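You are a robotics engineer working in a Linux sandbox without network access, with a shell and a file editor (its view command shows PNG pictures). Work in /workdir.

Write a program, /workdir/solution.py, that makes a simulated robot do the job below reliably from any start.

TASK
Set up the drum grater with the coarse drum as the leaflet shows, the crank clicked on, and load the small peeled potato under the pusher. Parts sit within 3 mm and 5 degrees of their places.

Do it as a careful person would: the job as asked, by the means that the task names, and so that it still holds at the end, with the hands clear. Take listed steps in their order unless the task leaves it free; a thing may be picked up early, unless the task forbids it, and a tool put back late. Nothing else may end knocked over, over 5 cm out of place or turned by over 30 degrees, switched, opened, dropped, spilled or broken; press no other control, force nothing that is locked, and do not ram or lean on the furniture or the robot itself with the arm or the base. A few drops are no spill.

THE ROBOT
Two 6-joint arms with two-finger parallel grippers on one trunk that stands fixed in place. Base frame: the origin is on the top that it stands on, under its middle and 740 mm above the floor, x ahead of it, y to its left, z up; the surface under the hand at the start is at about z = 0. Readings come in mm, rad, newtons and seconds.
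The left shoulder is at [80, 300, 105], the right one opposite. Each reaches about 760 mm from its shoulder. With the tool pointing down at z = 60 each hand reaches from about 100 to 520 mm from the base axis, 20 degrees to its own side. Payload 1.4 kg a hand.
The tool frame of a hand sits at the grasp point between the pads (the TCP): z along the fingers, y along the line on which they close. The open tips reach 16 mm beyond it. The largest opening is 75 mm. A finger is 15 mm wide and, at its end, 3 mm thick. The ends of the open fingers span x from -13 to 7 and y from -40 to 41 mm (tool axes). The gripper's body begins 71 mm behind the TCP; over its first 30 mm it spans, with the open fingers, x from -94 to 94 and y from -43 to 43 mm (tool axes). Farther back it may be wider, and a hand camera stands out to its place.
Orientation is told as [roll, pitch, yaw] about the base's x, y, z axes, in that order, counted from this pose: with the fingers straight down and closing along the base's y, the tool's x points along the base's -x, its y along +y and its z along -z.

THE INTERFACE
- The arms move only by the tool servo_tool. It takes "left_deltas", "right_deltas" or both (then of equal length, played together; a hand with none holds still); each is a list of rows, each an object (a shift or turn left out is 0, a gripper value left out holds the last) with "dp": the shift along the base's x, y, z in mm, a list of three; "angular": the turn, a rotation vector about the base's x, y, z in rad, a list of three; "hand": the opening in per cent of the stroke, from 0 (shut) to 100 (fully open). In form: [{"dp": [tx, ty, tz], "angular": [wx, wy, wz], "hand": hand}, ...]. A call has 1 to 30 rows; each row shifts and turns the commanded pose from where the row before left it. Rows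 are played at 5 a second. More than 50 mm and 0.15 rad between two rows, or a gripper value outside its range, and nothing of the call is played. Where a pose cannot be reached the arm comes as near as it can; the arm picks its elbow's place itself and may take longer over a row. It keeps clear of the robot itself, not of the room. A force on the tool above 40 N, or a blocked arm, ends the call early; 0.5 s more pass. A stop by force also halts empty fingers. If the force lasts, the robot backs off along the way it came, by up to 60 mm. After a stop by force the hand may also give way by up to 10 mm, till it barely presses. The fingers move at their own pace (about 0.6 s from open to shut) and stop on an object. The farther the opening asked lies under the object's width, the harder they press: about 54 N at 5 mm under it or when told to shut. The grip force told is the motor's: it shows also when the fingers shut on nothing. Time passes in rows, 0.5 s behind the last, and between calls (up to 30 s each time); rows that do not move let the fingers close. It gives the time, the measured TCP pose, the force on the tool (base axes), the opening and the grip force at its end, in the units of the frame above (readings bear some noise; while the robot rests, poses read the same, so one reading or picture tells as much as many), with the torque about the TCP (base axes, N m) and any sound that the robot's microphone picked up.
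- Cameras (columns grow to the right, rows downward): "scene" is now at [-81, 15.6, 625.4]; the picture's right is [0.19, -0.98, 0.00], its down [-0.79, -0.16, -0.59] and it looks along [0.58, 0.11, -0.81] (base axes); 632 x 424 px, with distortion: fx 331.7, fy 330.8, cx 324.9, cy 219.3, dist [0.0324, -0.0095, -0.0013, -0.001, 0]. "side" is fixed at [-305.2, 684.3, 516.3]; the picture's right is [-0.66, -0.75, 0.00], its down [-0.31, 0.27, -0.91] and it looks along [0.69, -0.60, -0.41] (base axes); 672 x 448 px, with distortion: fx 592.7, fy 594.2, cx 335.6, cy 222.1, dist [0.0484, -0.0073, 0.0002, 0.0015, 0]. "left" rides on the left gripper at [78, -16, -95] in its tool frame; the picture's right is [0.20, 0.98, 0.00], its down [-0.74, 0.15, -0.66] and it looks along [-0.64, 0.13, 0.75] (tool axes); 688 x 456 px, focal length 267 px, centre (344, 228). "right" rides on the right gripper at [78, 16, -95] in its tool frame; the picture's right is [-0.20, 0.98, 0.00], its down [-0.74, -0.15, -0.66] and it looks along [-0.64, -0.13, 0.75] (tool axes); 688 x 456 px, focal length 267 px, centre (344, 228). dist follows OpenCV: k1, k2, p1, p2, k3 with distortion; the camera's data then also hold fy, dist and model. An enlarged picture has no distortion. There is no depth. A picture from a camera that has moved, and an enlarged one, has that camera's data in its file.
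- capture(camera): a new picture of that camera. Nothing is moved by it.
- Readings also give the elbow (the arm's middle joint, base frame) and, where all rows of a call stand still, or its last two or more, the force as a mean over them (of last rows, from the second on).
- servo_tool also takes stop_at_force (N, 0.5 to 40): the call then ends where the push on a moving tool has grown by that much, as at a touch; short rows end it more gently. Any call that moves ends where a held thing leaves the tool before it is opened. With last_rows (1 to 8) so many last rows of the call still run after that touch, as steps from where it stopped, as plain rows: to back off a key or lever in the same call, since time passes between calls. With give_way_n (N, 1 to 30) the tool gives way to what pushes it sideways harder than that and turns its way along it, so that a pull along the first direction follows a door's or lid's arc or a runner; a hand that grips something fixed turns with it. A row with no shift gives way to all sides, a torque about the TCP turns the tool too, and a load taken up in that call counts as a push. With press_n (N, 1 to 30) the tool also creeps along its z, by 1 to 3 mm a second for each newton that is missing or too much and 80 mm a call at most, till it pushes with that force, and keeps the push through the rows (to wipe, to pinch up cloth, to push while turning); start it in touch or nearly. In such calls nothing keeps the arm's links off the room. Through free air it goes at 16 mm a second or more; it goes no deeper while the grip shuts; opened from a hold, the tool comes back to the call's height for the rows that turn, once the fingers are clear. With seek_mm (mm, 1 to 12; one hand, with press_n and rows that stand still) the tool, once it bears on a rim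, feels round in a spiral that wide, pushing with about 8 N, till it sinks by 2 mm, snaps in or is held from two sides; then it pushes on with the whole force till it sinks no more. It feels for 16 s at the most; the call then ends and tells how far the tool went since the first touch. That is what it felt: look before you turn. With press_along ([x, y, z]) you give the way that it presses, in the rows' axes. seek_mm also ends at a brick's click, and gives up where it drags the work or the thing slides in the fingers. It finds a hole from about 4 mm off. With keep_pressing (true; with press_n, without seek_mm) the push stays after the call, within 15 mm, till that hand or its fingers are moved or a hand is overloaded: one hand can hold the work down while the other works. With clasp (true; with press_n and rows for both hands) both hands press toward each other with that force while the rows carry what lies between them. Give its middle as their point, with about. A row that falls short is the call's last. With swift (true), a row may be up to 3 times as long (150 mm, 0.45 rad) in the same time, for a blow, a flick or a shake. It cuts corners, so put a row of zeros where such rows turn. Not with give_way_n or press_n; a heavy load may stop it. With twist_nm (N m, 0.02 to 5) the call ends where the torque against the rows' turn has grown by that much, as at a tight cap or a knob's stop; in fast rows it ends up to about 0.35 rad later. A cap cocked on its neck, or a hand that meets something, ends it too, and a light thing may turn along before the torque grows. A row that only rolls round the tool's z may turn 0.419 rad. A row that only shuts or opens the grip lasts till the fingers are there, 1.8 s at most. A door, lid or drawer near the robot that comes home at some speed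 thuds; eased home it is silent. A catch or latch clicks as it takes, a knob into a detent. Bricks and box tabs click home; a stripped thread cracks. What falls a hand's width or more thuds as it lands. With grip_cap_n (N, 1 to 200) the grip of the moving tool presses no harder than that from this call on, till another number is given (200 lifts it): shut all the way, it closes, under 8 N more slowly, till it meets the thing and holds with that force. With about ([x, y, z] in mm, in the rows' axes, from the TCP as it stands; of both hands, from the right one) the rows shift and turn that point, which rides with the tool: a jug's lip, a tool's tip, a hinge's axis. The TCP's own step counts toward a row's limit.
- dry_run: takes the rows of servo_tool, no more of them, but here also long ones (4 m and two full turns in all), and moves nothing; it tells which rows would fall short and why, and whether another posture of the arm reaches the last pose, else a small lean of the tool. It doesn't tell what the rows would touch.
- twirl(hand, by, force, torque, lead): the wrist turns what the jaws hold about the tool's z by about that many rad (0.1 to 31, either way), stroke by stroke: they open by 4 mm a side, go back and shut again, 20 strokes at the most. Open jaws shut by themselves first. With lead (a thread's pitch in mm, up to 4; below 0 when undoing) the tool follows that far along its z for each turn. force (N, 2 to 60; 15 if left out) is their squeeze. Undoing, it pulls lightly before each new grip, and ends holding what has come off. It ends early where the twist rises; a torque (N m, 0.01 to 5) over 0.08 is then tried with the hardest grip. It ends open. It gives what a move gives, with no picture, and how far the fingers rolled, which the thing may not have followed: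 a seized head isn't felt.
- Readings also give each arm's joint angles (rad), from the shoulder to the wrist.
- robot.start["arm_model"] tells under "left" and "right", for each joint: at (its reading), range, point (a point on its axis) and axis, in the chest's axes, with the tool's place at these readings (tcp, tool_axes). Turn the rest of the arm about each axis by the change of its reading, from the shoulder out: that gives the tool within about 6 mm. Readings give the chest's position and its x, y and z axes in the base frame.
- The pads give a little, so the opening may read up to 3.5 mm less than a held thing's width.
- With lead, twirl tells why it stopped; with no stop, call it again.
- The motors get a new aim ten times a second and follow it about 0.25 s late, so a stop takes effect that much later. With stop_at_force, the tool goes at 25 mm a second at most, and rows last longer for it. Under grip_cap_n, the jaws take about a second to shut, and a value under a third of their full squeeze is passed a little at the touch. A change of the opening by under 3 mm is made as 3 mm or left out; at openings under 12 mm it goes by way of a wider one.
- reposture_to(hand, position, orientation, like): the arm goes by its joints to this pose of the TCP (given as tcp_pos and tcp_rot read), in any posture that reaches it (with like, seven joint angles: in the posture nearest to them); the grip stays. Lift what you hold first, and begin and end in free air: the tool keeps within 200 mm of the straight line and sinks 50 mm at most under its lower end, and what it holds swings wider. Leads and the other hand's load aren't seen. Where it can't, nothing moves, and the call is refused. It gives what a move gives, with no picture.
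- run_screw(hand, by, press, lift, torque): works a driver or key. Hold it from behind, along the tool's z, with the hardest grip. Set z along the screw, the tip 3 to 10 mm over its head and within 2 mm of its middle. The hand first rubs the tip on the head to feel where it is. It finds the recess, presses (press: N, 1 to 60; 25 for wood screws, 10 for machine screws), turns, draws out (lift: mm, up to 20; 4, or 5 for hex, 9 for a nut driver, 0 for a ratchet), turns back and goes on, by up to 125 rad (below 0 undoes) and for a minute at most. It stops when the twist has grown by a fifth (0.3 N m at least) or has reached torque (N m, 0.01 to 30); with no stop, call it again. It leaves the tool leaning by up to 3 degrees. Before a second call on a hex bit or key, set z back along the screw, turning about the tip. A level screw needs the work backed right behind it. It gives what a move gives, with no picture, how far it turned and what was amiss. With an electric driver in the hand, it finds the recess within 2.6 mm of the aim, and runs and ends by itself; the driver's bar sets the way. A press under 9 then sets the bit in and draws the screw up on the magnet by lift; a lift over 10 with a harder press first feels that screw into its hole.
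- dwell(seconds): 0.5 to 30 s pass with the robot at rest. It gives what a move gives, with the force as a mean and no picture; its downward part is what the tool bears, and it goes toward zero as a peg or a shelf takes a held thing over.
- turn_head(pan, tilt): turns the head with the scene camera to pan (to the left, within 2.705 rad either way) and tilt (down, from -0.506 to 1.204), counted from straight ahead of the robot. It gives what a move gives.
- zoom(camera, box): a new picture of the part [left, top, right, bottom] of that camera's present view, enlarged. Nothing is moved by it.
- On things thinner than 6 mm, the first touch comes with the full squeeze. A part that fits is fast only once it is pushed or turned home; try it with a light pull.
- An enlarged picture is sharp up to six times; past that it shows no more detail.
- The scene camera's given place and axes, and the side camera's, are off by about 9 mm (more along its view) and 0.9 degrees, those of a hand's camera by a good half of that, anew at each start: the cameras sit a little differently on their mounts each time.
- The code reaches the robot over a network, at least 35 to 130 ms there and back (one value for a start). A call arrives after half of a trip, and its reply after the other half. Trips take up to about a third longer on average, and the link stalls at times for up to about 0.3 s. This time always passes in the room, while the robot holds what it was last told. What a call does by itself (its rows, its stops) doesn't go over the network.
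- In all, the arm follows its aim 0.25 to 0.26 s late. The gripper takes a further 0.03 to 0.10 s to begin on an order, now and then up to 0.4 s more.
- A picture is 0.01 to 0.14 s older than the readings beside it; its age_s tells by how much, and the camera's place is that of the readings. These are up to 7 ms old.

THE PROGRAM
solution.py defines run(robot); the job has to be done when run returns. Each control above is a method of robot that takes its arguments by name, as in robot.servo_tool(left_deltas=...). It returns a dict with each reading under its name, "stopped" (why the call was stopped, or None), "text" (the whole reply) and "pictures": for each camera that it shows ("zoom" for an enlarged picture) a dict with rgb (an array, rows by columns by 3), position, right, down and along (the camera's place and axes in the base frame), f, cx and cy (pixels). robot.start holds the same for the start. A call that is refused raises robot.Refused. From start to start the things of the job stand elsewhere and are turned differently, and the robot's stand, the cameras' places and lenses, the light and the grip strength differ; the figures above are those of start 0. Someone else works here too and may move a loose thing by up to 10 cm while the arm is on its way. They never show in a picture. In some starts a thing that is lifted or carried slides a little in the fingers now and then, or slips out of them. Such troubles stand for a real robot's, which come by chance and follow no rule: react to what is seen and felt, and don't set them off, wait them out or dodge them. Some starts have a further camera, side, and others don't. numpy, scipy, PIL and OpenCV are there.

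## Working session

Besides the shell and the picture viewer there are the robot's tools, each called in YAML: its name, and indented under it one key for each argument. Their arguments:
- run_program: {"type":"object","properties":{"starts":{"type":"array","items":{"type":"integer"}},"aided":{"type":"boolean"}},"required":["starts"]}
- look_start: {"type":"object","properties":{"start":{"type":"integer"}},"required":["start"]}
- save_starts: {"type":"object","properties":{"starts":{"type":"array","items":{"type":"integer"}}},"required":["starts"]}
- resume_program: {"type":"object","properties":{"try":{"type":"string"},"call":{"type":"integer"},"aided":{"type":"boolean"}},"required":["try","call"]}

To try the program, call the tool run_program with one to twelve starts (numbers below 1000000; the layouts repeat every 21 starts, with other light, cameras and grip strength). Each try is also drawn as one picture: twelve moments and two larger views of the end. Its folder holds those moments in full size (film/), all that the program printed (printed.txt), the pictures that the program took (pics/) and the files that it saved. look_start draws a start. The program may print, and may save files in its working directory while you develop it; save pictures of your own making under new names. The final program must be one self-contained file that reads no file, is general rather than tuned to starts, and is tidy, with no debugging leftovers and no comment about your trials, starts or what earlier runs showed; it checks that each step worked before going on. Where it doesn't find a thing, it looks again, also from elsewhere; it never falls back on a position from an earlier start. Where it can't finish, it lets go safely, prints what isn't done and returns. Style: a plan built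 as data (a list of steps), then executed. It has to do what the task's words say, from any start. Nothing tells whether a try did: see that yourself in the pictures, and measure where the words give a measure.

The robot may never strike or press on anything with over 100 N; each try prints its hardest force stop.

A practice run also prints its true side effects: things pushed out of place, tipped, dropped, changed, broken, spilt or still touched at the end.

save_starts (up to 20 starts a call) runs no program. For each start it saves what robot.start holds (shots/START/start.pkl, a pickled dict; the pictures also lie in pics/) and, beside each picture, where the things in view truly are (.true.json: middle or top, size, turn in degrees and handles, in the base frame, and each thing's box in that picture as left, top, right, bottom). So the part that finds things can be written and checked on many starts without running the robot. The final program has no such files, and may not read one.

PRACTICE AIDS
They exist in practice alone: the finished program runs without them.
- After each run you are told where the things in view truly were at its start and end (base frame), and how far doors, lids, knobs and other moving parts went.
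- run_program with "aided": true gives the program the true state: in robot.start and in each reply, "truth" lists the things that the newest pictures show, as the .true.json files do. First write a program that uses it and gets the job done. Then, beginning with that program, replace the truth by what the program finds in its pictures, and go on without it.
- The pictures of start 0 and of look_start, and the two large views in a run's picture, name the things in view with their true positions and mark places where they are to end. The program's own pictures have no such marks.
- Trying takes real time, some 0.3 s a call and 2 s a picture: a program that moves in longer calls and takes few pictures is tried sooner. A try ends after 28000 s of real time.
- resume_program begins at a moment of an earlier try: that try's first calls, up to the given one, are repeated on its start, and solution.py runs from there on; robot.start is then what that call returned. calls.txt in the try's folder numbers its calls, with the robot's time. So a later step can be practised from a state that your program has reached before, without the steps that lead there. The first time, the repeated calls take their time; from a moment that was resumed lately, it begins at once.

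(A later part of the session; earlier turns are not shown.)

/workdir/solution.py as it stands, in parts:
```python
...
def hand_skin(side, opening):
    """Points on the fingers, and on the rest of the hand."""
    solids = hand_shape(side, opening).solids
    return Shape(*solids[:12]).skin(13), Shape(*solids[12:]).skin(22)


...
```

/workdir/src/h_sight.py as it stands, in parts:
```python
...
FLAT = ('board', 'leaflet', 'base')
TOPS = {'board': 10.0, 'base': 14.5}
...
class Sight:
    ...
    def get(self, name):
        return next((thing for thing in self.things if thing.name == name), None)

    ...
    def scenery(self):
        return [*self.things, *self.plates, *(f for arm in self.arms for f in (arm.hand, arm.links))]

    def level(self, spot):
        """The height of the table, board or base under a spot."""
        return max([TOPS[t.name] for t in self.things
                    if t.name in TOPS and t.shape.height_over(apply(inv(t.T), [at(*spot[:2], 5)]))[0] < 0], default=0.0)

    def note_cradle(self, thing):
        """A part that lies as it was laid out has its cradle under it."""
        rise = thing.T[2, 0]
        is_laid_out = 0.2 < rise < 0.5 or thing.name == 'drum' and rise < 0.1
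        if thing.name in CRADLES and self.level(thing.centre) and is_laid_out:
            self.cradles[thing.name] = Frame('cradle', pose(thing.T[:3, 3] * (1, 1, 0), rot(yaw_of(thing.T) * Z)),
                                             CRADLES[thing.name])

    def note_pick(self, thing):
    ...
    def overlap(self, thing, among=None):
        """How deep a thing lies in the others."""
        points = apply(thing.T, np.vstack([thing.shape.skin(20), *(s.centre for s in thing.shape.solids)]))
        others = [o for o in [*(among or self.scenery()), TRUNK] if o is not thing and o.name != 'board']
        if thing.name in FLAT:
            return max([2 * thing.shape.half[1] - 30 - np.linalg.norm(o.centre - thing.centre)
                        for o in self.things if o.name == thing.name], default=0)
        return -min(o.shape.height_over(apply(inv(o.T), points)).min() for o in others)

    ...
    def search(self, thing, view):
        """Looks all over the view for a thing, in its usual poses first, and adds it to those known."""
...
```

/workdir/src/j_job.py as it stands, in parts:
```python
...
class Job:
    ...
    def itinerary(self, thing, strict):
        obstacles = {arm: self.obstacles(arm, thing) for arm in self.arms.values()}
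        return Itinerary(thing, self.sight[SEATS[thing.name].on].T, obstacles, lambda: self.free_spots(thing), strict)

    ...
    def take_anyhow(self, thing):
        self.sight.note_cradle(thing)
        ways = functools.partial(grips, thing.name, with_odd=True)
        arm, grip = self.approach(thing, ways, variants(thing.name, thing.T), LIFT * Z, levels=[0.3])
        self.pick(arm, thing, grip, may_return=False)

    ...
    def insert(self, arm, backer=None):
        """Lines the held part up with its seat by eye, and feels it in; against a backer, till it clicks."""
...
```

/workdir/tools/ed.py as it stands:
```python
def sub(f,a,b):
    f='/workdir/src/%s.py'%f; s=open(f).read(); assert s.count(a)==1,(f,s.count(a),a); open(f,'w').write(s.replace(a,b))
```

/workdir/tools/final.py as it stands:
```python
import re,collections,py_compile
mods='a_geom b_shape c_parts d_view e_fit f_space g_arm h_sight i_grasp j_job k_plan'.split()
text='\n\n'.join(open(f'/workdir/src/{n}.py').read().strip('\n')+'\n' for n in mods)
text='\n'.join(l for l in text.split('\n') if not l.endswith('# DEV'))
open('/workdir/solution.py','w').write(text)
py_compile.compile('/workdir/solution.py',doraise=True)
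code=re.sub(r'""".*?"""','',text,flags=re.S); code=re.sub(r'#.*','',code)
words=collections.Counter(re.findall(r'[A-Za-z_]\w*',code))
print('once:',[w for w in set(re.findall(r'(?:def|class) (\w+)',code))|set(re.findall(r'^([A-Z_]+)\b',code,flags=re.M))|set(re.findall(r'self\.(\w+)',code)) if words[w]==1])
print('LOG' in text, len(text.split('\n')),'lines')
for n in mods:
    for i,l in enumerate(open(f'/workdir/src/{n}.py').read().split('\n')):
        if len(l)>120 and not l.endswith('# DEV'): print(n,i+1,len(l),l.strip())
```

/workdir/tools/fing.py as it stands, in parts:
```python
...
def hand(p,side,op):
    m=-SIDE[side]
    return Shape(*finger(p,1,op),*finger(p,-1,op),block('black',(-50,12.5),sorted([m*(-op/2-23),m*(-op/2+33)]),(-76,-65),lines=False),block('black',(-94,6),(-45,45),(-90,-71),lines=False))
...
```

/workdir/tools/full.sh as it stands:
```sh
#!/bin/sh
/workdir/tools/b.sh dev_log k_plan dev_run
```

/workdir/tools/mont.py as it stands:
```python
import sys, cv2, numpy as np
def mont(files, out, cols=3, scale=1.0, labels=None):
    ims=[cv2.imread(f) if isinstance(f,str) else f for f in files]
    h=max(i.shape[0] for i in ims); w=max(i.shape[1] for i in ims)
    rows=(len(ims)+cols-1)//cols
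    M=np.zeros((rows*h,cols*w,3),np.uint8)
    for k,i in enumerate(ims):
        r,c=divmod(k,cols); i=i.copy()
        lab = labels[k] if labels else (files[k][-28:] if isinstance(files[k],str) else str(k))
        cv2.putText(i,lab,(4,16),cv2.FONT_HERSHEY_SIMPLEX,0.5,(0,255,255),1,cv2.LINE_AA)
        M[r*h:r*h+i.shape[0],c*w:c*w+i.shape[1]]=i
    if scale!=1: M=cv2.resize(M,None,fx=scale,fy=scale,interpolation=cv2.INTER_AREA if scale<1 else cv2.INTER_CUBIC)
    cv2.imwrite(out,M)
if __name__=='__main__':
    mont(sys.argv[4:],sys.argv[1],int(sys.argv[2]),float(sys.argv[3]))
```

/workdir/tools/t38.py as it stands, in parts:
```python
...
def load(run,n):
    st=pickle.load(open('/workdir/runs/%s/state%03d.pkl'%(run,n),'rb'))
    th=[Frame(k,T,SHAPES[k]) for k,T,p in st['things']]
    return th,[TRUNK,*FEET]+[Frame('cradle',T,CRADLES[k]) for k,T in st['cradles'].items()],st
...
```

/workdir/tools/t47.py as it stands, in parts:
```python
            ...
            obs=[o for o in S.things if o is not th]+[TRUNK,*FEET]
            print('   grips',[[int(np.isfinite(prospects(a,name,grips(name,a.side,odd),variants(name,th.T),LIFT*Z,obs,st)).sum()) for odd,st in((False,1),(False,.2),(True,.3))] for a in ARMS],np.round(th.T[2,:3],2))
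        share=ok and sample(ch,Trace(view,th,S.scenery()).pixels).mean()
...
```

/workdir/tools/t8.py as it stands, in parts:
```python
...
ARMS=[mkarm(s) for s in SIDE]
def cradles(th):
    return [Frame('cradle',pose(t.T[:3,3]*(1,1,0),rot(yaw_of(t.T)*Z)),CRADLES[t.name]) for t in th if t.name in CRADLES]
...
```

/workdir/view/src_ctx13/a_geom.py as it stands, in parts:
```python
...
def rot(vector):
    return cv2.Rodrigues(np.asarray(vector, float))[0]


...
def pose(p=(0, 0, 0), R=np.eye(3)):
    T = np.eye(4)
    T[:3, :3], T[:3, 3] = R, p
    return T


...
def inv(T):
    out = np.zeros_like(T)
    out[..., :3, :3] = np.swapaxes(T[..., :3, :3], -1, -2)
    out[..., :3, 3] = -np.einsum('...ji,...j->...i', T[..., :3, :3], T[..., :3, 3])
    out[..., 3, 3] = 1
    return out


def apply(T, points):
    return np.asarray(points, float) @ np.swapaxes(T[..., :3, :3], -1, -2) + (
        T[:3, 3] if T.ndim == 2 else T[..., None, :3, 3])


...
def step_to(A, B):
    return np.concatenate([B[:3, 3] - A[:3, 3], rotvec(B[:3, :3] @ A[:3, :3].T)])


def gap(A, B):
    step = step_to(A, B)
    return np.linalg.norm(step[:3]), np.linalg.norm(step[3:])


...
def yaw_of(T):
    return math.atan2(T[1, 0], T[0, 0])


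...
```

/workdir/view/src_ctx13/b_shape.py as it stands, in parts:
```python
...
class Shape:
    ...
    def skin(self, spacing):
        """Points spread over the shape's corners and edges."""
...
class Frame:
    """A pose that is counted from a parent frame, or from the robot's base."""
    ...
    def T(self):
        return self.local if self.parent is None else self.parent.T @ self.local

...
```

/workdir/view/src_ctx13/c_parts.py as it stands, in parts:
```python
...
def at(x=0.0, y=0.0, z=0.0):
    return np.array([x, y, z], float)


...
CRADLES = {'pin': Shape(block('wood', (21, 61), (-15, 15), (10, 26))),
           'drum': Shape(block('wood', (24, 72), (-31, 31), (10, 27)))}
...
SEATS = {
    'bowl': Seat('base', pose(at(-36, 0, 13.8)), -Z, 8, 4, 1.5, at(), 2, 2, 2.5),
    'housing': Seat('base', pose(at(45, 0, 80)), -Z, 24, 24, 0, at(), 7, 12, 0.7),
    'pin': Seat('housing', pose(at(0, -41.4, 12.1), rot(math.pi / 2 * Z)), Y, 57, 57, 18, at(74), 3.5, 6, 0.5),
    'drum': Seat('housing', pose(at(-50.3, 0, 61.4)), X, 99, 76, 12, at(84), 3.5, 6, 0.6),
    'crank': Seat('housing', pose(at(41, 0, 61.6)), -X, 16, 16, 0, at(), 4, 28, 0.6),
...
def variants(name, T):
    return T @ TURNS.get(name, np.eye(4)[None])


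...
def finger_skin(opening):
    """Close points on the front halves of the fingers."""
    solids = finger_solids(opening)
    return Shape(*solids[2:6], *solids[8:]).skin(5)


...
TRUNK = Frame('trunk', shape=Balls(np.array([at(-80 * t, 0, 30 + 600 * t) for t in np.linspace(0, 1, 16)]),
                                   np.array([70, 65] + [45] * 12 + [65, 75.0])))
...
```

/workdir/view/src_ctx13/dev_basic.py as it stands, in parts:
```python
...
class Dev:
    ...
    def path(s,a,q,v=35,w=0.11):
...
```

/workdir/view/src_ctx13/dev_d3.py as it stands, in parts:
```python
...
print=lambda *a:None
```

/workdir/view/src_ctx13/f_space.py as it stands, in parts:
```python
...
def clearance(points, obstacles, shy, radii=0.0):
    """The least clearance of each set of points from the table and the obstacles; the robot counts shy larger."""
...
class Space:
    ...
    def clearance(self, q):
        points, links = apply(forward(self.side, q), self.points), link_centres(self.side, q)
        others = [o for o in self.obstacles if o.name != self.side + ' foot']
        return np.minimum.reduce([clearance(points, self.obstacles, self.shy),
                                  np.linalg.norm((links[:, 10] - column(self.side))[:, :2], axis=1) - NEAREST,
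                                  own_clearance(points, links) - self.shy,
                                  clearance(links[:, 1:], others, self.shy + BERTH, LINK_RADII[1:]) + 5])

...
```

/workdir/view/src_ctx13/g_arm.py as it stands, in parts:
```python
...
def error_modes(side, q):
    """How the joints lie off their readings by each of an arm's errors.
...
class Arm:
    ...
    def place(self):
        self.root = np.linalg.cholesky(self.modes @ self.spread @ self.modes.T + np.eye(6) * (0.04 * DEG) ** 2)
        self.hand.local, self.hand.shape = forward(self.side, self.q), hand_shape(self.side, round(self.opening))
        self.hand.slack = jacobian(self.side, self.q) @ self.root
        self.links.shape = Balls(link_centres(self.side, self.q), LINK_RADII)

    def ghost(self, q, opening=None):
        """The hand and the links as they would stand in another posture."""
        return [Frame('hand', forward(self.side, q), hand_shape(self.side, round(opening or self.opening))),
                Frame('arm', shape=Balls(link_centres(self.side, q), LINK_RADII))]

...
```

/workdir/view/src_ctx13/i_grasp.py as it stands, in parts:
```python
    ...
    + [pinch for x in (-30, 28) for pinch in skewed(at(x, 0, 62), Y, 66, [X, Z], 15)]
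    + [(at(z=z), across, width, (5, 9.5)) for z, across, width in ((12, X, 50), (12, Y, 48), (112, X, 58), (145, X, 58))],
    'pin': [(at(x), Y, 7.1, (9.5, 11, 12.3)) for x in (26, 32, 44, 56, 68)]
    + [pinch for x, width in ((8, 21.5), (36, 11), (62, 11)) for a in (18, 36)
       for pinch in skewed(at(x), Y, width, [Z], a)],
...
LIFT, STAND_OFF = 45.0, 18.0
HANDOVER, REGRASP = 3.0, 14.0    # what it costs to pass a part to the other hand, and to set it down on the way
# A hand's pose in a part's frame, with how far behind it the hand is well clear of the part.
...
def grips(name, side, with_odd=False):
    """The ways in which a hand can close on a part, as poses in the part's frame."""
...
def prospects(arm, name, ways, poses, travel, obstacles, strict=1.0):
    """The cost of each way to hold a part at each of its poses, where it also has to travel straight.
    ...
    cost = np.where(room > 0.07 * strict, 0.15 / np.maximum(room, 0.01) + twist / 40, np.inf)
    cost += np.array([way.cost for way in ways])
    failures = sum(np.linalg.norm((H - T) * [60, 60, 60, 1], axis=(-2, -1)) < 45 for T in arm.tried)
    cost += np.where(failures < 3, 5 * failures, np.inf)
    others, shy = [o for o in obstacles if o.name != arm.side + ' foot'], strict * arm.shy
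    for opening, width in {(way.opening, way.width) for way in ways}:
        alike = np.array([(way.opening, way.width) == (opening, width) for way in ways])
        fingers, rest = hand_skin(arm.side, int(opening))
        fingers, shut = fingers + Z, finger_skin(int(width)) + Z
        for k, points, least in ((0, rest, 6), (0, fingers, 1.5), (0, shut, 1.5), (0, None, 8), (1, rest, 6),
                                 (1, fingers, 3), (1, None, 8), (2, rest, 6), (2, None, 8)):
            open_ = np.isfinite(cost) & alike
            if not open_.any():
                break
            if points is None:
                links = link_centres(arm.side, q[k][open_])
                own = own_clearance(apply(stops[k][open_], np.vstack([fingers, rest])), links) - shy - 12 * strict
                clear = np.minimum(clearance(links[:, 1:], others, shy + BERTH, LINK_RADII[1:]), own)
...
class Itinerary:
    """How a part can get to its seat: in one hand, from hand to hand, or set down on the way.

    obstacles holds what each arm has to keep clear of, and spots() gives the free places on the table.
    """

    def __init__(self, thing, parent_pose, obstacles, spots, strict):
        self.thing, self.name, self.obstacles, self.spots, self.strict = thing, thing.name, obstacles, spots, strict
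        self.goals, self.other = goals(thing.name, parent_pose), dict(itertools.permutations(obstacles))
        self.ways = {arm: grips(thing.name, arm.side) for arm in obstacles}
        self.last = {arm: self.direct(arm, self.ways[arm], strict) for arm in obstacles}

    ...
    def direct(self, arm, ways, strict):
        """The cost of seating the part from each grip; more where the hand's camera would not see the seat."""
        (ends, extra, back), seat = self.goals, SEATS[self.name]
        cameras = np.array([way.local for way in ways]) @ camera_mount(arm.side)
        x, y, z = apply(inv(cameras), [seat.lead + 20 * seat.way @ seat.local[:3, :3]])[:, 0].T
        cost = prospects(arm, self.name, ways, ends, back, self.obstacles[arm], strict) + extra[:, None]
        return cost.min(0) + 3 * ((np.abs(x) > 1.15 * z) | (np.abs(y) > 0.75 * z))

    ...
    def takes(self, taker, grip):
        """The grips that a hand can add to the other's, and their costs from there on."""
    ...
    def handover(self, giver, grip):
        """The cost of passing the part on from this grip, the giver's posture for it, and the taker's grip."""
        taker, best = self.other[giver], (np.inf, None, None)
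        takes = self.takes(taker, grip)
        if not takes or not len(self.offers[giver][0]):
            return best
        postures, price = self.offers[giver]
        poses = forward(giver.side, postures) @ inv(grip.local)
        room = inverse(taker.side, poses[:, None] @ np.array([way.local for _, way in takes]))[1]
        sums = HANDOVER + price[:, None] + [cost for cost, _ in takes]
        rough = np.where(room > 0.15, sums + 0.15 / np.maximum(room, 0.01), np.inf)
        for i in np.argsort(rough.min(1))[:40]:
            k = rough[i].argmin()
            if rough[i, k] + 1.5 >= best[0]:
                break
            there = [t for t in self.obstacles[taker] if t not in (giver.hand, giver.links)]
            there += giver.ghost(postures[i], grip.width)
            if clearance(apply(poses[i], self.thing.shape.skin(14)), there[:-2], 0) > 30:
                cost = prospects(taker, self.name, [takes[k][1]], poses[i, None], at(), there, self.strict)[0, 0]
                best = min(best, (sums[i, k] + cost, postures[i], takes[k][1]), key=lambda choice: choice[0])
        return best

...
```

```bash
cd /workdir/tools; export OMP_NUM_THREADS=1; grep -n "look 3[3-8] \|look 5[2-5] " ../runs/040_start1020/log.txt | cut -c1-200; cat > t51.py <<'EOF'
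from t38 import *
for n in map(int,sys.argv[2:]):
    th,fixed,st=load(sys.argv[1],n); get=lambda k:[t for t in th if t.name==k][0]
    t=get('housing'); arm=ARMS[[a.side for a in ARMS].index('right')]
    for a in ARMS:
        q,a.opening,C,_=st['arms'][a.side]; a.read=q; a.errors*=0; a.lash*=0; a.modes=error_modes(a.side,q); a.place()
    G=inv(t.T)@arm.hand.T
    ways=grips('housing','right'); k=min(range(len(ways)),key=lambda k:np.linalg.norm(step_to(ways[k].local,G)*[1,1,1,60,60,60]))
    print(n,'held',np.round(G[:3,3],1),np.round(G[:3,2],2),'nearest',np.round(ways[k].local[:3,3],1),np.round(ways[k].local[:3,2],2),np.round(step_to(ways[k].local,G)*[1,1,1,57,57,57],1))
    obs={a:[o for o in th if o is not t]+fixed+[b.hand for b in ARMS if b is not a]+[b.links for b in ARMS if b is not a] for a in ARMS}
    for strict in (1,.5,.2):
        I=Itinerary(t,get('base').T,obs,lambda:[],strict)
        for g in (ways[k],ways[k]._replace(local=G)):
            tk=I.takes(I.other[arm],g); print('  ',strict,len(tk),round(I.handover(arm,g)[0],1),end=';')
        print()
EOF
python t51.py 040_start1020 36 43 55; python mont.py ../view/a.jpg 3 0.9 ../runs/040_start1016/v124_right.jpg ../runs/040_start1016/v124_scene.jpg ../runs/040_start1016/v132_right.jpg
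```

```text
112:    [263 329s 518r] look 33 s:hou65,bow90 r:boa78,hou90 | hou 2.5/0.5
114:    [272 336s 525r] look 34 s:hou64,bow90 r:boa78,hou89 | hou 0.7/0.2
116:    [289 350s 540r] look 35 s:hou60,bow92 r:hou87 | hou 1.3/0.3
118:    [294 353s 544r] look 36 s:hou62,bow92 r:hou87 | hou 1.3/0.2
120:    [298 358s 551r] look 37 s:hou67 r:hou81 | hou 0.2/0.3
129:      [305 394s 612r] look 38 s:hou68 r:hou79 | hou 0.1/0.1
189:    [473 667s 1006r] look 52 s:hou64 r:boa81,bas45,hou84,bow67 | hou 3.4/0.7
191:    [478 670s 1010r] look 53 s:hou62 r:boa84,bas42,hou80 | hou 0.2/0.1
193:    [487 678s 1019r] look 54 s:hou57 r:boa45,hou86,bow77 | hou 0.5/0.1
195:    [491 683s 1028r] look 55 s:hou52 r:boa62,bas64,hou86 | hou 0.2/0.1
36 held [  0.2  -5.8 107.5] [0.   0.94 0.33] nearest [  0.   -2.6 108.4] [0.   0.94 0.34] [ 0.2 -3.2 -1.  -0.4 -0.2 -0.1]
   1 0 inf;   1 0 inf;
   0.5 0 inf;   0.5 0 inf;
   0.2 0 inf;   0.2 0 inf;
43 held [ -0.   -4.1 108.1] [-0.01  0.94  0.34] nearest [  0.   -2.6 108.4] [0.   0.94 0.34] [-0.  -1.5 -0.3 -0.4  0.4  0.6]
   1 0 inf;   1 0 inf;
   0.5 0 inf;   0.5 0 inf;
   0.2 0 inf;   0.2 0 inf;
55 held [ -0.   -1.9 108.5] [0.02 0.95 0.32] nearest [  0.   -2.6 108.4] [0.   0.94 0.34] [-0.   0.7  0.1 -1.1  0.  -1. ]
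   1 2 13.4;   1 1 13.5;
   0.5 3 13.4;   0.5 3 13.5;
   0.2 3 13.4;   0.2 3 13.5;
```

View /workdir/view/a.jpg

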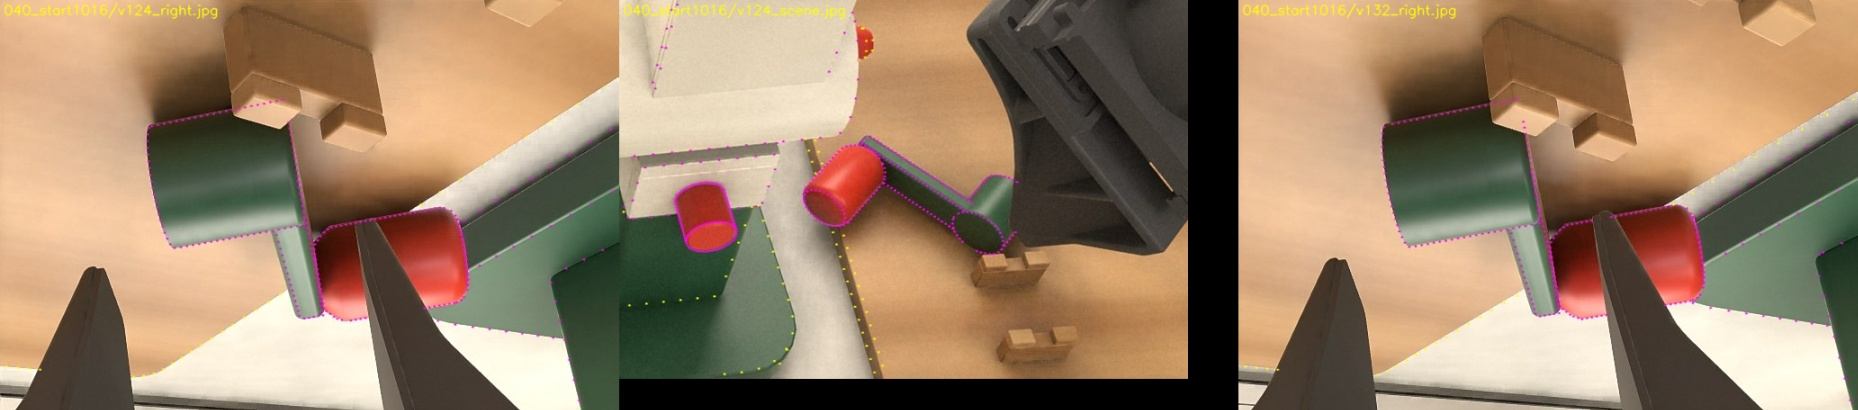

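```bash
cd /workdir; export OMP_NUM_THREADS=1; grep -n "def attach" -B16 -A10 src/b_shape.py | head -60; cat > tools/t52.py <<'EOF'
# 'askew' cases: is there a way on, with and without the other arm as an obstacle
from t38 import *
import glob,re
for f in sorted(glob.glob('/workdir/runs/0[34]*/log.txt')):
    run=f.split('/')[-2]; n=None; side=None
    for l in open(f):
        m=re.search(r'\] look (\d+)',l); n=int(m[1]) if m else n
        m=re.search(r'TROUBLE the (\w+) lies askew',l)
        if not m: continue
        name=m[1]; th,fixed,st=load(run,n); get=lambda k:[t for t in th if t.name==k][0]
        t=get(name); par=[p for k,T,p in st['things'] if k==name][0]
        if not par or 'hand' not in par: print(run,n,name,par); continue
        arm=[a for a in ARMS if a.side==par.split()[0]][0]
        for a in ARMS:
            q,a.opening,C,_=st['arms'][a.side]; a.read=q; a.errors*=0; a.lash*=0; a.modes=error_modes(a.side,q); a.place()
        G=inv(t.T)@arm.hand.T; V=variants(name,np.eye(4))
        ways=grips(name,arm.side,True); ds=[min(np.linalg.norm(step_to(w.local,v@G)*[1,1,1,60,60,60]) for v in V[:1]) for w in ways]; k=int(np.argmin(ds)); g=ways[k]._replace(local=G)
        out=[]
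        for other in (1,0):
            obs={a:[o for o in th if o is not t]+fixed+([b.hand for b in ARMS if b is not a]+[b.links for b in ARMS if b is not a])*other for a in ARMS}
            I=Itinerary(t,get(SEATS[name].on).T,obs,lambda:[],0.5); out.append((round(I.direct(arm,[g],0.3)[0],1),round(I.handover(arm,g)[0],1)))
        print(run,n,name,arm.side,'pt',np.round(ways[k].point),'off',np.round(step_to(ways[k].local,G)*[1,1,1,57,57,57]),[tuple(map(float,o)) for o in out],flush=True)
EOF
cd tools; timeout 560 python t52.py
```

```text
178-
179-    def __init__(self, name, T=np.eye(4), shape=None, parent=None):
180-        self.name, self.local, self.shape, self.parent = name, T, shape, parent
181-        self.slack, self.support = np.zeros((6, 6)), 0.0
182-
183-    @property
184-    def T(self):
185-        return self.local if self.parent is None else self.parent.T @ self.local
186-
187-    @property
188-    def centre(self):
189-        return apply(self.T, self.shape.centre)
190-
191-    def lineage(self):
192-        return [self] + (self.parent.lineage() if self.parent else [])
193-
194:    def attach(self, parent, T=None):
195-        """Hangs the frame on another parent, staying where it is or going to T."""
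196-        T = self.T if T is None else T
197-        self.parent, self.local = parent, T if parent is None else inv(parent.T) @ T
198-
199-
200-def hidden_by(things, eye, points):
201-    hidden = np.zeros(len(points), bool)
202-    for thing in things:
203-        back = inv(thing.T)
204-        open_ = np.flatnonzero(~hidden)
033_start59 37 pin left pt [9. 0. 0.] off [1. 0. 1. 0. 1. 2.] [(inf, inf), (inf, inf)]
038_start69 18 housing right pt [  0.   0. 112.] off [ -0. -12.   0.  -3.   1.  -4.] [(inf, inf), (inf, inf)]
039_start1008 92 drum right pt [4. 0. 0.] off [-0. -0. -0. -0.  0.  0.] [(inf, inf), (inf, 13.6)]
039_start1008 98 drum right pt [4. 0. 0.] off [ 1. -0.  1. -1.  0.  0.] [(inf, inf), (inf, 13.6)]
039_start1008 105 drum right pt [4. 0. 0.] off [ 1. -0. -1. -0. -0. -0.] [(inf, inf), (inf, 13.5)]
039_start1010 35 housing left pt [-22.   0.  62.] off [-1. -0.  1. -0.  2. -0.] [(inf, inf), (inf, 9.8)]
039_start1010 81 drum right pt [4. 0. 0.] off [ 1. -0.  0.  1.  1. -0.] [(inf, inf), (inf, 13.2)]
039_start1010 86 drum left pt [96.  0.  0.] off [-1. -0.  0.  0. -0. -0.] [(inf, inf), (inf, 13.8)]
040_start1016 71 pin right pt [9. 0. 0.] off [-0.  0.  0. -1.  5. -0.] [(inf, inf), (inf, inf)]
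040_start1016 97 drum left pt [68.  0.  0.] off [ 4. -0.  0.  0. -0.  9.] [(inf, inf), (inf, 13.0)]
040_start1017 37 housing left pt [-22.   0.  62.] off [ 1. -0. -1. -0.  0.  1.] [(inf, inf), (inf, 9.4)]
040_start1018 99 drum left pt [45.  0.  0.] off [ 1. -0. -1.  0.  0. -1.] [(inf, inf), (inf, 15.8)]
040_start1020 37 housing right pt [  0.   0. 112.] off [ 0. -1. -3. -0. -0.  0.] [(inf, inf), (inf, 13.3)]
040_start1020 43 housing right pt [  0.   0. 110.] off [-0. -2. -0. -0.  0.  1.] [(inf, inf), (inf, 13.4)]
040_start1020 49 housing right pt [  0.   0. 112.] off [ 0.  0. -2. -1. -1.  2.] [(inf, inf), (inf, 13.4)]
```

```bash
cd /workdir; export OMP_NUM_THREADS=1; python - <<'EOF'
import sys; sys.path.insert(0,'tools')
from ed import sub
sub('j_job','''        obstacles = {arm: self.obstacles(arm, thing) for arm in self.arms.values()}
''','''        moving = [f for arm in self.arms.values() for f in (arm.hand, arm.links)]
        obstacles = {arm: self.obstacles(arm, thing, *moving) for arm in self.arms.values()}
''')
sub('i_grasp','''            there = [t for t in self.obstacles[taker] if t not in (giver.hand, giver.links)]
            there += giver.ghost(postures[i], grip.width)
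            if clearance(apply(poses[i], self.thing.shape.skin(14)), there[:-2], 0) > 30:
''','''            if clearance(apply(poses[i], self.thing.shape.skin(14)), self.obstacles[taker], 0) > 30:
                there = self.obstacles[taker] + giver.ghost(postures[i], grip.width)
''')
sub('i_grasp','''    obstacles holds what each arm has to keep clear of, and spots() gives the free places on the table.''',
'''    obstacles holds what each arm has to keep clear of but for the other, and spots() gives the table's free places.''')
sub('i_grasp','''    + [(at(z=z), across, width, (5, 9.5)) for z, across, width in ((12, X, 50), (12, Y, 48), (112, X, 58), (145, X, 58))],
''','''    + [(at(z=z), across, width, (5, 9.5))
       for z, across, width in ((12, X, 50), (12, Y, 48), (112, X, 58), (145, X, 58))],
''')
sub('i_grasp','''        fingers, shut = fingers + Z, finger_skin(int(width)) + Z
''','''        longer = Z if strict > GRAZING else -1.5 * Z
        fingers, shut = fingers + longer, finger_skin(int(width)) + longer
''')
sub('i_grasp','''HANDOVER, REGRASP = 3.0, 14.0 ''','''GRAZING = 0.15                   # with no more strictness than this, the fingertips may brush what lies beside a part
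HANDOVER, REGRASP = 3.0, 14.0 ''')
sub('j_job','''LIFT * Z, levels=[0.3])''','''LIFT * Z, levels=(0.3, GRAZING))''')
sub('h_sight','''            self.cradles[thing.name] = Frame('cradle', pose(thing.T[:3, 3] * (1, 1, 0), rot(yaw_of(thing.T) * Z)),
                                             CRADLES[thing.name])
''','''            board = min((t for t in self.things if t.name in TOPS), key=lambda t: gap(t.T, thing.T)[0])
            place = pose(thing.T[:3, 3] * (1, 1, 0), rot(yaw_of(thing.T) * Z))
            self.cradles[thing.name] = Frame('cradle', inv(board.T) @ place, CRADLES[thing.name], board)
''')
sub('h_sight','''        """How deep a thing lies in the others."""''','''        """How deep a thing lies in the others; one that has fallen may have pushed a leaflet back."""''')
sub('h_sight','''        others = [o for o in [*(among or self.scenery()), TRUNK] if o is not thing and o.name != 'board']
''','''        yielding = FLAT[:1 + (thing.name in self.before)]
        others = [o for o in [*(among or self.scenery()), TRUNK] if o is not thing and o.name not in yielding]
''')
EOF
grep -n "CRADLES" -A6 src/c_parts.py | head -30; grep -n "cradles" src/*.py | grep -v dev_
```

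```text
85:CRADLES = {'pin': Shape(block('wood', (21, 61), (-15, 15), (10, 26))),
86-           'drum': Shape(block('wood', (24, 72), (-31, 31), (10, 27)))}
87-
88-# What a thing rests on: its own directions that can point up, the usual ones first.
89-RESTS = {
90-    'board': [[Z]], 'leaflet': [[Z]], 'base': [[Z]],
91-    'housing': [[Z], [X, Y, -Y], [-X, -Z]],
src/c_parts.py:84:# The wooden cradles on which parts are laid out, in the level frame under the part's near end.
src/h_sight.py:100:        self.things, self.whole, self.view, self.cradles, self.refuted, self.before = [], {}, None, {}, [], {}
src/h_sight.py:133:            self.cradles[thing.name] = Frame('cradle', inv(board.T) @ place, CRADLES[thing.name], board)
src/h_sight.py:263:                    worth -= 0.05 if self.overlap(thing, [*self.things, *self.cradles.values()]) > -10 else 0.22
src/j_job.py:29:        things = [*self.sight.things, *self.sight.cradles.values(), *FEET, TRUNK, other.hand, other.links]
```

```bash
cd /workdir; export OMP_NUM_THREADS=1; python - <<'EOF'
import sys; sys.path.insert(0,'tools')
from ed import sub
sub('h_sight','''        if thing.name in CRADLES and self.level(thing.centre) and is_laid_out:
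            board = min((t for t in self.things if t.name in TOPS), key=lambda t: gap(t.T, thing.T)[0])
            place = pose(thing.T[:3, 3] * (1, 1, 0), rot(yaw_of(thing.T) * Z))
            self.cradles[thing.name] = Frame('cradle', inv(board.T) @ place, CRADLES[thing.name], board)
''','''        boards = sorted((t for t in self.things if t.name == 'board'), key=lambda t: gap(t.T, thing.T)[0])
        if thing.name in CRADLES and thing.name not in self.before and boards and is_laid_out:
            place = inv(boards[0].T) @ pose(thing.T[:3, 3] * (1, 1, 0), rot(yaw_of(thing.T) * Z))
            if self.level(thing.centre):
                self.cradles[thing.name] = Frame('cradle', place, CRADLES[thing.name], boards[0])
''')
sub('h_sight','''        """A part that lies as it was laid out has its cradle under it."""''','''        """A part that lies on a board as it was laid out has its cradle under it."""''')
EOF
python tools/final.py | tail -5; tools/full.sh; cd tools; python - <<'EOF'
s=open('t47.py').read()
s=s.replace("((False,1),(False,.2),(True,.3))","((False,1),(False,.2),(True,.3),(True,GRAZING))")
open('t47.py','w').write(s)
EOF
GRIP=1 python t47.py 040_start1019:housing:23:29:31 040_start1020:pin:66:70; cat > t53.py <<'EOF'
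from t38 import *
th,fixed,st=load('040_start1020',73); t=[x for x in th if x.name=='pin'][0]
for arm in ARMS:
    ways=grips('pin',arm.side,True); P=variants('pin',t.T); c=prospects(arm,'pin',ways,P,LIFT*Z,[o for o in th if o is not t]+fixed,GRAZING)
    print(arm.side,np.isfinite(c).sum())
    for j in np.argsort(c.ravel())[:6]:
        i,k=np.unravel_index(j,c.shape); H=P[i]@ways[k].local
        if np.isfinite(c[i,k]): print('  %.1f'%c[i,k],np.round(ways[k].point),ways[k].width,np.round(H[:3,2],1),np.round(H[:3,3],1))
EOF
python t53.py
```

```text
once: ['__getitem__', '__len__']
False 2861 lines
   grips [[0, 0, 0, 0], [0, 0, 7, 7]] [-0.02 -1.    0.03]
040_start1019 housing 23 29 true None was [481.  26.  44.] now [491.  26.  33.] 0.62 share 1.00 mask 0.130 19s DIFF
   grips [[0, 0, 0, 0], [0, 0, 7, 7]] [-0.02 -1.    0.03]
040_start1019 housing 23 31 true None was [482.  26.  45.] now [491.  26.  33.] 0.62 share 1.00 mask 0.132 9s DIFF
   grips [[0, 0, 2, 6], [2, 26, 219, 460]] [0.06 0.05 1.  ]
040_start1020 pin 66 70 true None was [ 270. -250.   20.] now [ 270. -250.   20.] 0.65 share 1.00 mask 0.037 12s 
left 0
right 17
  7.8 [56.  0.  0.] 7.1 [ 0.1  0.2 -1. ] [ 292.7 -261.6   26.3]
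  7.8 [56.  0.  0.] 7.1 [ 0.1  0.2 -1. ] [ 292.7 -261.6   26.3]
  8.2 [68.  0.  0.] 7.1 [ 0.3  0.1 -0.9] [ 302.  -264.8   27.2]
  8.2 [68.  0.  0.] 7.1 [ 0.3  0.1 -0.9] [ 302.  -264.8   27.2]
  10.9 [62.  0.  0.] 11 [-0.1 -0.  -1. ] [ 300.1 -259.8   23.9]
  14.2 [62.  0.  0.] 11 [-0.1  0.  -1. ] [ 300.2 -260.8   23.9]
```

```bash
cd /workdir; export OMP_NUM_THREADS=1; python - <<'EOF'
import sys; sys.path.insert(0,'tools')
from ed import sub
sub('j_job','''        rest = apply(thing.T @ grip.local, hand_skin(arm.side, int(grip.opening))[1])
        if clearance(rest, self.obstacles(arm, thing), 0) < 1.5 + 0.3 * min(surprise, 12):
''','''        fingers, rest = (clearance(apply(thing.T @ grip.local, skin), self.obstacles(arm, thing), 0)
                         for skin in hand_skin(arm.side, int(grip.opening)))
        if fingers < -3.5 or rest < 1.5 + 0.3 * min(surprise, 12):
''')
EOF
grep -n "^def clearance" -A16 src/f_space.py; python tools/final.py | tail -3; tools/b.sh dev_log k_plan dev_d3 dev_run; python -c "import ast;ast.parse(open('solution.py').read())"
```

```text
12:def clearance(points, obstacles, shy, radii=0.0):
13-    """The least clearance of each set of points from the table and the obstacles; the robot counts shy larger."""
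14-    flat = points.reshape(-1, 3)
15-    reach = FAR + np.max(radii)
16-    height = np.minimum(np.minimum(flat[:, 2], reach), (ROOM_HALF - np.abs(flat[:, :2] - ROOM_MIDDLE)).min(1))
17-    for thing in obstacles:
18-        extra = shy * (isinstance(thing.shape, Balls) or thing in FEET)
19-        height = np.minimum(height, thing.shape.height_over(apply(inv(thing.T), flat), reach + extra) - extra)
20-    return (height.reshape(points.shape[:-1]) - radii).min(-1)
21-
22-
23-def own_clearance(points, links):
24-    """The least clearance of each set of a hand's points from the arm's own shoulder and upper arm."""
25-    squares = (points ** 2).sum(-1)[:, None] - 2 * links[:, :5] @ points.transpose(0, 2, 1)
26-    return (np.sqrt(np.maximum(squares.min(2) + (links[:, :5] ** 2).sum(-1), 0)) - LINK_RADII[:5] - 2).min(1)
27-
28-
once: ['__getitem__', '__len__']
False 2862 lines
```

run_program:
  starts: [1021,1022,1023,1024,1025]
  aided: true

```text
start 1021: the program ran to its end; ended at 2361 s after 1548 calls; force stops 0; side effects: hb napkin was pushed out of place; dg bowl was dropped, not set down; dg housing was dropped, not set down; picture: runs/041_start1021/film.png
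truly, at the start (base frame, mm): drum grater base middle [374.0, 30.0, 52.0], turned -19.0 degrees; small steel bowl middle [406.0, 346.0, 35.0], turned -90.0 degrees; grater housing middle [401.0, -176.0, 88.0], turned -37.0 degrees; locking pin middle [282.0, -166.0, 31.0], turned -88.0 degrees; coarse grating drum middle [303.0, 216.0, 41.0], turned 90.0 degrees; small peeled potato middle [222.0, 329.0, 21.0], turned -122.0 degrees; potato pusher middle [448.0, -340.0, 47.0], turned -57.0 degrees; grater crank middle [296.0, -290.0, 21.0], turned -2.0 degrees; fine grating drum middle [408.0, 216.0, 41.0], turned 90.0 degrees; drum board middle [358.0, 274.0, 12.0], turned -90.0 degrees; housing board middle [351.0, -233.0, 13.0], turned -92.0 degrees; drum grater leaflet middle [616.0, 283.0, 133.0], turned -93.0 degrees; sev press leaflet middle [607.0, -173.0, 133.0], turned -90.0 degrees; orange napkin middle [324.0, 519.0, 17.0], its own corners [[425.0, 587.0, 1.0], [378.0, 512.0, 1.0], [258.0, 430.0, 1.0], [213.0, 533.0, 1.0]], 28% lying open
truly, at the end (base frame, mm): drum grater base middle [327.0, 35.0, 52.0], turned -91.0 degrees; small steel bowl middle [328.0, 70.0, 38.0], turned -76.0 degrees; grater housing middle [327.0, -9.0, 158.0], turned -91.0 degrees; locking pin middle [322.0, -9.0, 91.0], turned -91.0 degrees; coarse grating drum middle [303.0, 213.0, 41.0], turned 51.0 degrees; small peeled potato middle [210.0, 335.0, 22.0], turned -119.0 degrees; potato pusher middle [449.0, -341.0, 47.0], turned -57.0 degrees; grater crank middle [296.0, -290.0, 21.0], turned -2.0 degrees

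start 1022: the program ran to its end; ended at 734 s after 468 calls; force stops 0; side effects: dg housing was dropped, not set down; dg bowl was dropped, not set down; picture: runs/041_start1022/film.png
truly, at the start (base frame, mm): drum grater base middle [357.0, 35.0, 52.0], turned 25.0 degrees; small steel bowl middle [406.0, 346.0, 35.0], turned -90.0 degrees; grater housing middle [442.0, -171.0, 88.0], turned -174.0 degrees; locking pin middle [292.0, -139.0, 31.0], turned -89.0 degrees; coarse grating drum middle [303.0, 216.0, 41.0], turned 90.0 degrees; small peeled potato middle [312.0, 331.0, 31.0], turned 126.0 degrees; potato pusher middle [398.0, -316.0, 47.0], turned 83.0 degrees; grater crank middle [304.0, -263.0, 21.0], turned -3.0 degrees; fine grating drum middle [408.0, 216.0, 41.0], turned 90.0 degrees; drum board middle [358.0, 274.0, 12.0], turned -90.0 degrees; housing board middle [360.0, -207.0, 13.0], turned -93.0 degrees; drum grater leaflet middle [605.0, 280.0, 133.0], turned -90.0 degrees; sev press leaflet middle [607.0, -173.0, 133.0], turned -90.0 degrees; orange napkin middle [324.0, 519.0, 17.0], its own corners [[425.0, 587.0, 1.0], [378.0, 512.0, 1.0], [258.0, 430.0, 1.0], [213.0, 533.0, 1.0]], 28% lying open
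truly, at the end (base frame, mm): drum grater base middle [330.0, 35.0, 52.0], turned -91.0 degrees; small steel bowl middle [332.0, 72.0, 38.0], turned -129.0 degrees; grater housing middle [416.0, -12.0, 58.0], turned -148.0 degrees; locking pin middle [296.0, -139.0, 26.0], turned -92.0 degrees; coarse grating drum middle [303.0, 216.0, 41.0], turned 90.0 degrees; small peeled potato middle [312.0, 331.0, 31.0], turned 126.0 degrees; potato pusher middle [404.0, -311.0, 47.0], turned 84.0 degrees; grater crank middle [305.0, -259.0, 21.0], turned -2.0 degrees; orange napkin middle [324.0, 519.0, 17.0], its own corners [[425.0, 587.0, 1.0], [378.0, 512.0, 1.0], [258.0, 430.0, 1.0], [213.0, 533.0, 1.0]], 28% lying open

start 1023: the program ran to its end; ended at 1860 s after 1275 calls; force stops 0; side effects: none; picture: runs/041_start1023/film.png
truly, at the start (base frame, mm): drum grater base middle [242.0, -130.0, 52.0], turned -77.0 degrees; small steel bowl middle [356.0, 196.0, 35.0], turned -89.0 degrees; grater housing middle [373.0, -128.0, 41.0], turned -89.0 degrees; locking pin middle [240.0, -312.0, 31.0], turned -87.0 degrees; coarse grating drum middle [254.0, 65.0, 41.0], turned 91.0 degrees; small peeled potato middle [140.0, 76.0, 20.0], turned -95.0 degrees; potato pusher middle [408.0, -533.0, 41.0], turned 11.0 degrees; grater crank middle [256.0, -435.0, 21.0], turned -1.0 degrees; sev press leaflet middle [557.0, -323.0, 133.0], turned -90.0 degrees; housing board middle [310.0, -377.0, 13.0], turned -91.0 degrees; orange napkin middle [274.0, 369.0, 17.0], its own corners [[375.0, 437.0, 1.0], [328.0, 362.0, 1.0], [208.0, 280.0, 1.0], [163.0, 383.0, 1.0]], 28% lying open; drum grater leaflet middle [558.0, 187.0, 133.0],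 turned -94.0 degrees; drum board middle [309.0, 123.0, 12.0], turned -89.0 degrees; fine grating drum middle [359.0, 66.0, 41.0], turned 91.0 degrees
truly, at the end (base frame, mm): drum grater base middle [255.0, -122.0, 52.0], turned -91.0 degrees; small steel bowl middle [256.0, -86.0, 38.0], turned -115.0 degrees; grater housing middle [255.0, -167.0, 158.0], turned -91.0 degrees; locking pin middle [250.0, -167.0, 91.0], turned -91.0 degrees; coarse grating drum middle [255.0, -171.0, 141.0], turned -2.0 degrees; small peeled potato middle [140.0, 76.0, 20.0], turned -95.0 degrees; potato pusher middle [408.0, -533.0, 41.0], turned 11.0 degrees; grater crank middle [128.0, -338.0, 11.0], turned 133.0 degrees; orange napkin middle [274.0, 369.0, 17.0], its own corners [[375.0, 437.0, 1.0], [328.0, 362.0, 1.0], [208.0, 280.0, 1.0], [163.0, 383.0, 1.0]], 28% lying open; housing board middle [310.0, -377.0, 13.0], turned -91.0 degrees

start 1024: the program ran to its end; ended at 1896 s after 1510 calls; force stops 0; side effects: dg housing was dropped, not set down; picture: runs/041_start1024/film.png
truly, at the start (base frame, mm): drum grater base middle [268.0, -128.0, 52.0], turned -90.0 degrees; small steel bowl middle [337.0, 193.0, 35.0], turned -90.0 degrees; grater housing middle [388.0, -185.0, 78.0], turned -63.0 degrees; locking pin middle [237.0, -315.0, 31.0], turned -87.0 degrees; coarse grating drum middle [234.0, 64.0, 41.0], turned 90.0 degrees; small peeled potato middle [221.0, 182.0, 31.0], turned 32.0 degrees; potato pusher middle [405.0, -282.0, 47.0], turned 6.0 degrees; grater crank middle [254.0, -438.0, 21.0], turned 0.0 degrees; sev press leaflet middle [557.0, -323.0, 133.0], turned -90.0 degrees; housing board middle [308.0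, -380.0, 13.0], turned -90.0 degrees; orange napkin middle [274.0, 369.0, 17.0], its own corners [[375.0, 437.0, 1.0], [328.0, 362.0, 1.0], [208.0, 282.0, 1.0], [163.0, 383.0, 1.0]], 28% lying open; drum grater leaflet middle [544.0, 161.0, 133.0], turned -91.0 degrees; drum board middle [289.0, 122.0, 12.0], turned -90.0 degrees; fine grating drum middle [339.0, 64.0, 41.0], turned 90.0 degrees
truly, at the end (base frame, mm): drum grater base middle [268.0, -128.0, 52.0], turned -90.0 degrees; small steel bowl middle [269.0, -94.0, 38.0], turned -99.0 degrees; grater housing middle [268.0, -172.0, 158.0], turned -90.0 degrees; locking pin middle [262.0, -174.0, 91.0], turned -89.0 degrees; coarse grating drum middle [267.0, -176.0, 141.0], turned 0.0 degrees; small peeled potato middle [268.0, -169.0, 188.0], turned 31.0 degrees; potato pusher middle [266.0, -174.0, 246.0], turned -90.0 degrees; grater crank middle [267.0, -242.0, 115.0], turned -169.0 degrees; orange napkin middle [274.0, 369.0, 17.0], its own corners [[375.0, 437.0, 1.0], [328.0, 362.0, 1.0], [208.0, 281.0, 1.0], [163.0, 383.0, 1.0]], 28% lying open; housing board middle [308.0, -380.0, 13.0], turned -90.0 degrees

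start 1025: the program ran to its end; ended at 2166 s after 1572 calls; force stops 0; side effects: dg pusher was dropped, not set down; dg bowl was dropped, not set down; dg housing was dropped, not set down; picture: runs/041_start1025/film.png
truly, at the start (base frame, mm): drum grater base middle [244.0, 33.0, 52.0], turned -100.0 degrees; small steel bowl middle [406.0, 346.0, 35.0], turned -90.0 degrees; grater housing middle [437.0, -154.0, 88.0], turned -89.0 degrees; locking pin middle [294.0, -166.0, 31.0], turned -85.0 degrees; coarse grating drum middle [303.0, 216.0, 41.0], turned 90.0 degrees; small peeled potato middle [260.0, 344.0, 31.0], turned 137.0 degrees; potato pusher middle [439.0, -383.0, 42.0], turned -162.0 degrees; grater crank middle [314.0, -288.0, 21.0], turned 1.0 degrees; fine grating drum middle [408.0, 216.0, 41.0], turned 90.0 degrees; drum board middle [358.0, 274.0, 12.0], turned -90.0 degrees; housing board middle [367.0, -229.0, 13.0], turned -89.0 degrees; drum grater leaflet middle [604.0, 329.0, 133.0], turned -87.0 degrees; sev press leaflet middle [607.0, -173.0, 133.0], turned -90.0 degrees; orange napkin middle [324.0, 519.0, 17.0], its own corners [[425.0, 587.0, 1.0], [378.0, 512.0, 1.0], [258.0, 430.0, 1.0], [213.0, 533.0, 1.0]], 28% lying open
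truly, at the end (base frame, mm): drum grater base middle [273.0, 30.0, 52.0], turned -91.0 degrees; small steel bowl middle [274.0, 65.0, 38.0], turned -134.0 degrees; grater housing middle [272.0, -14.0, 158.0], turned -90.0 degrees; locking pin middle [267.0, -15.0, 91.0], turned -90.0 degrees; coarse grating drum middle [272.0, -18.0, 141.0], turned -178.0 degrees; small peeled potato middle [274.0, -17.0, 188.0], turned 77.0 degrees; potato pusher middle [274.0, -14.0, 247.0], turned -90.0 degrees; grater crank middle [273.0, -84.0, 115.0], turned -10.0 degrees; orange napkin middle [324.0, 519.0, 17.0], its own corners [[425.0, 587.0, 1.0], [378.0, 512.0, 1.0], [258.0, 430.0, 1.0], [213.0, 533.0, 1.0]], 28% lying open
```

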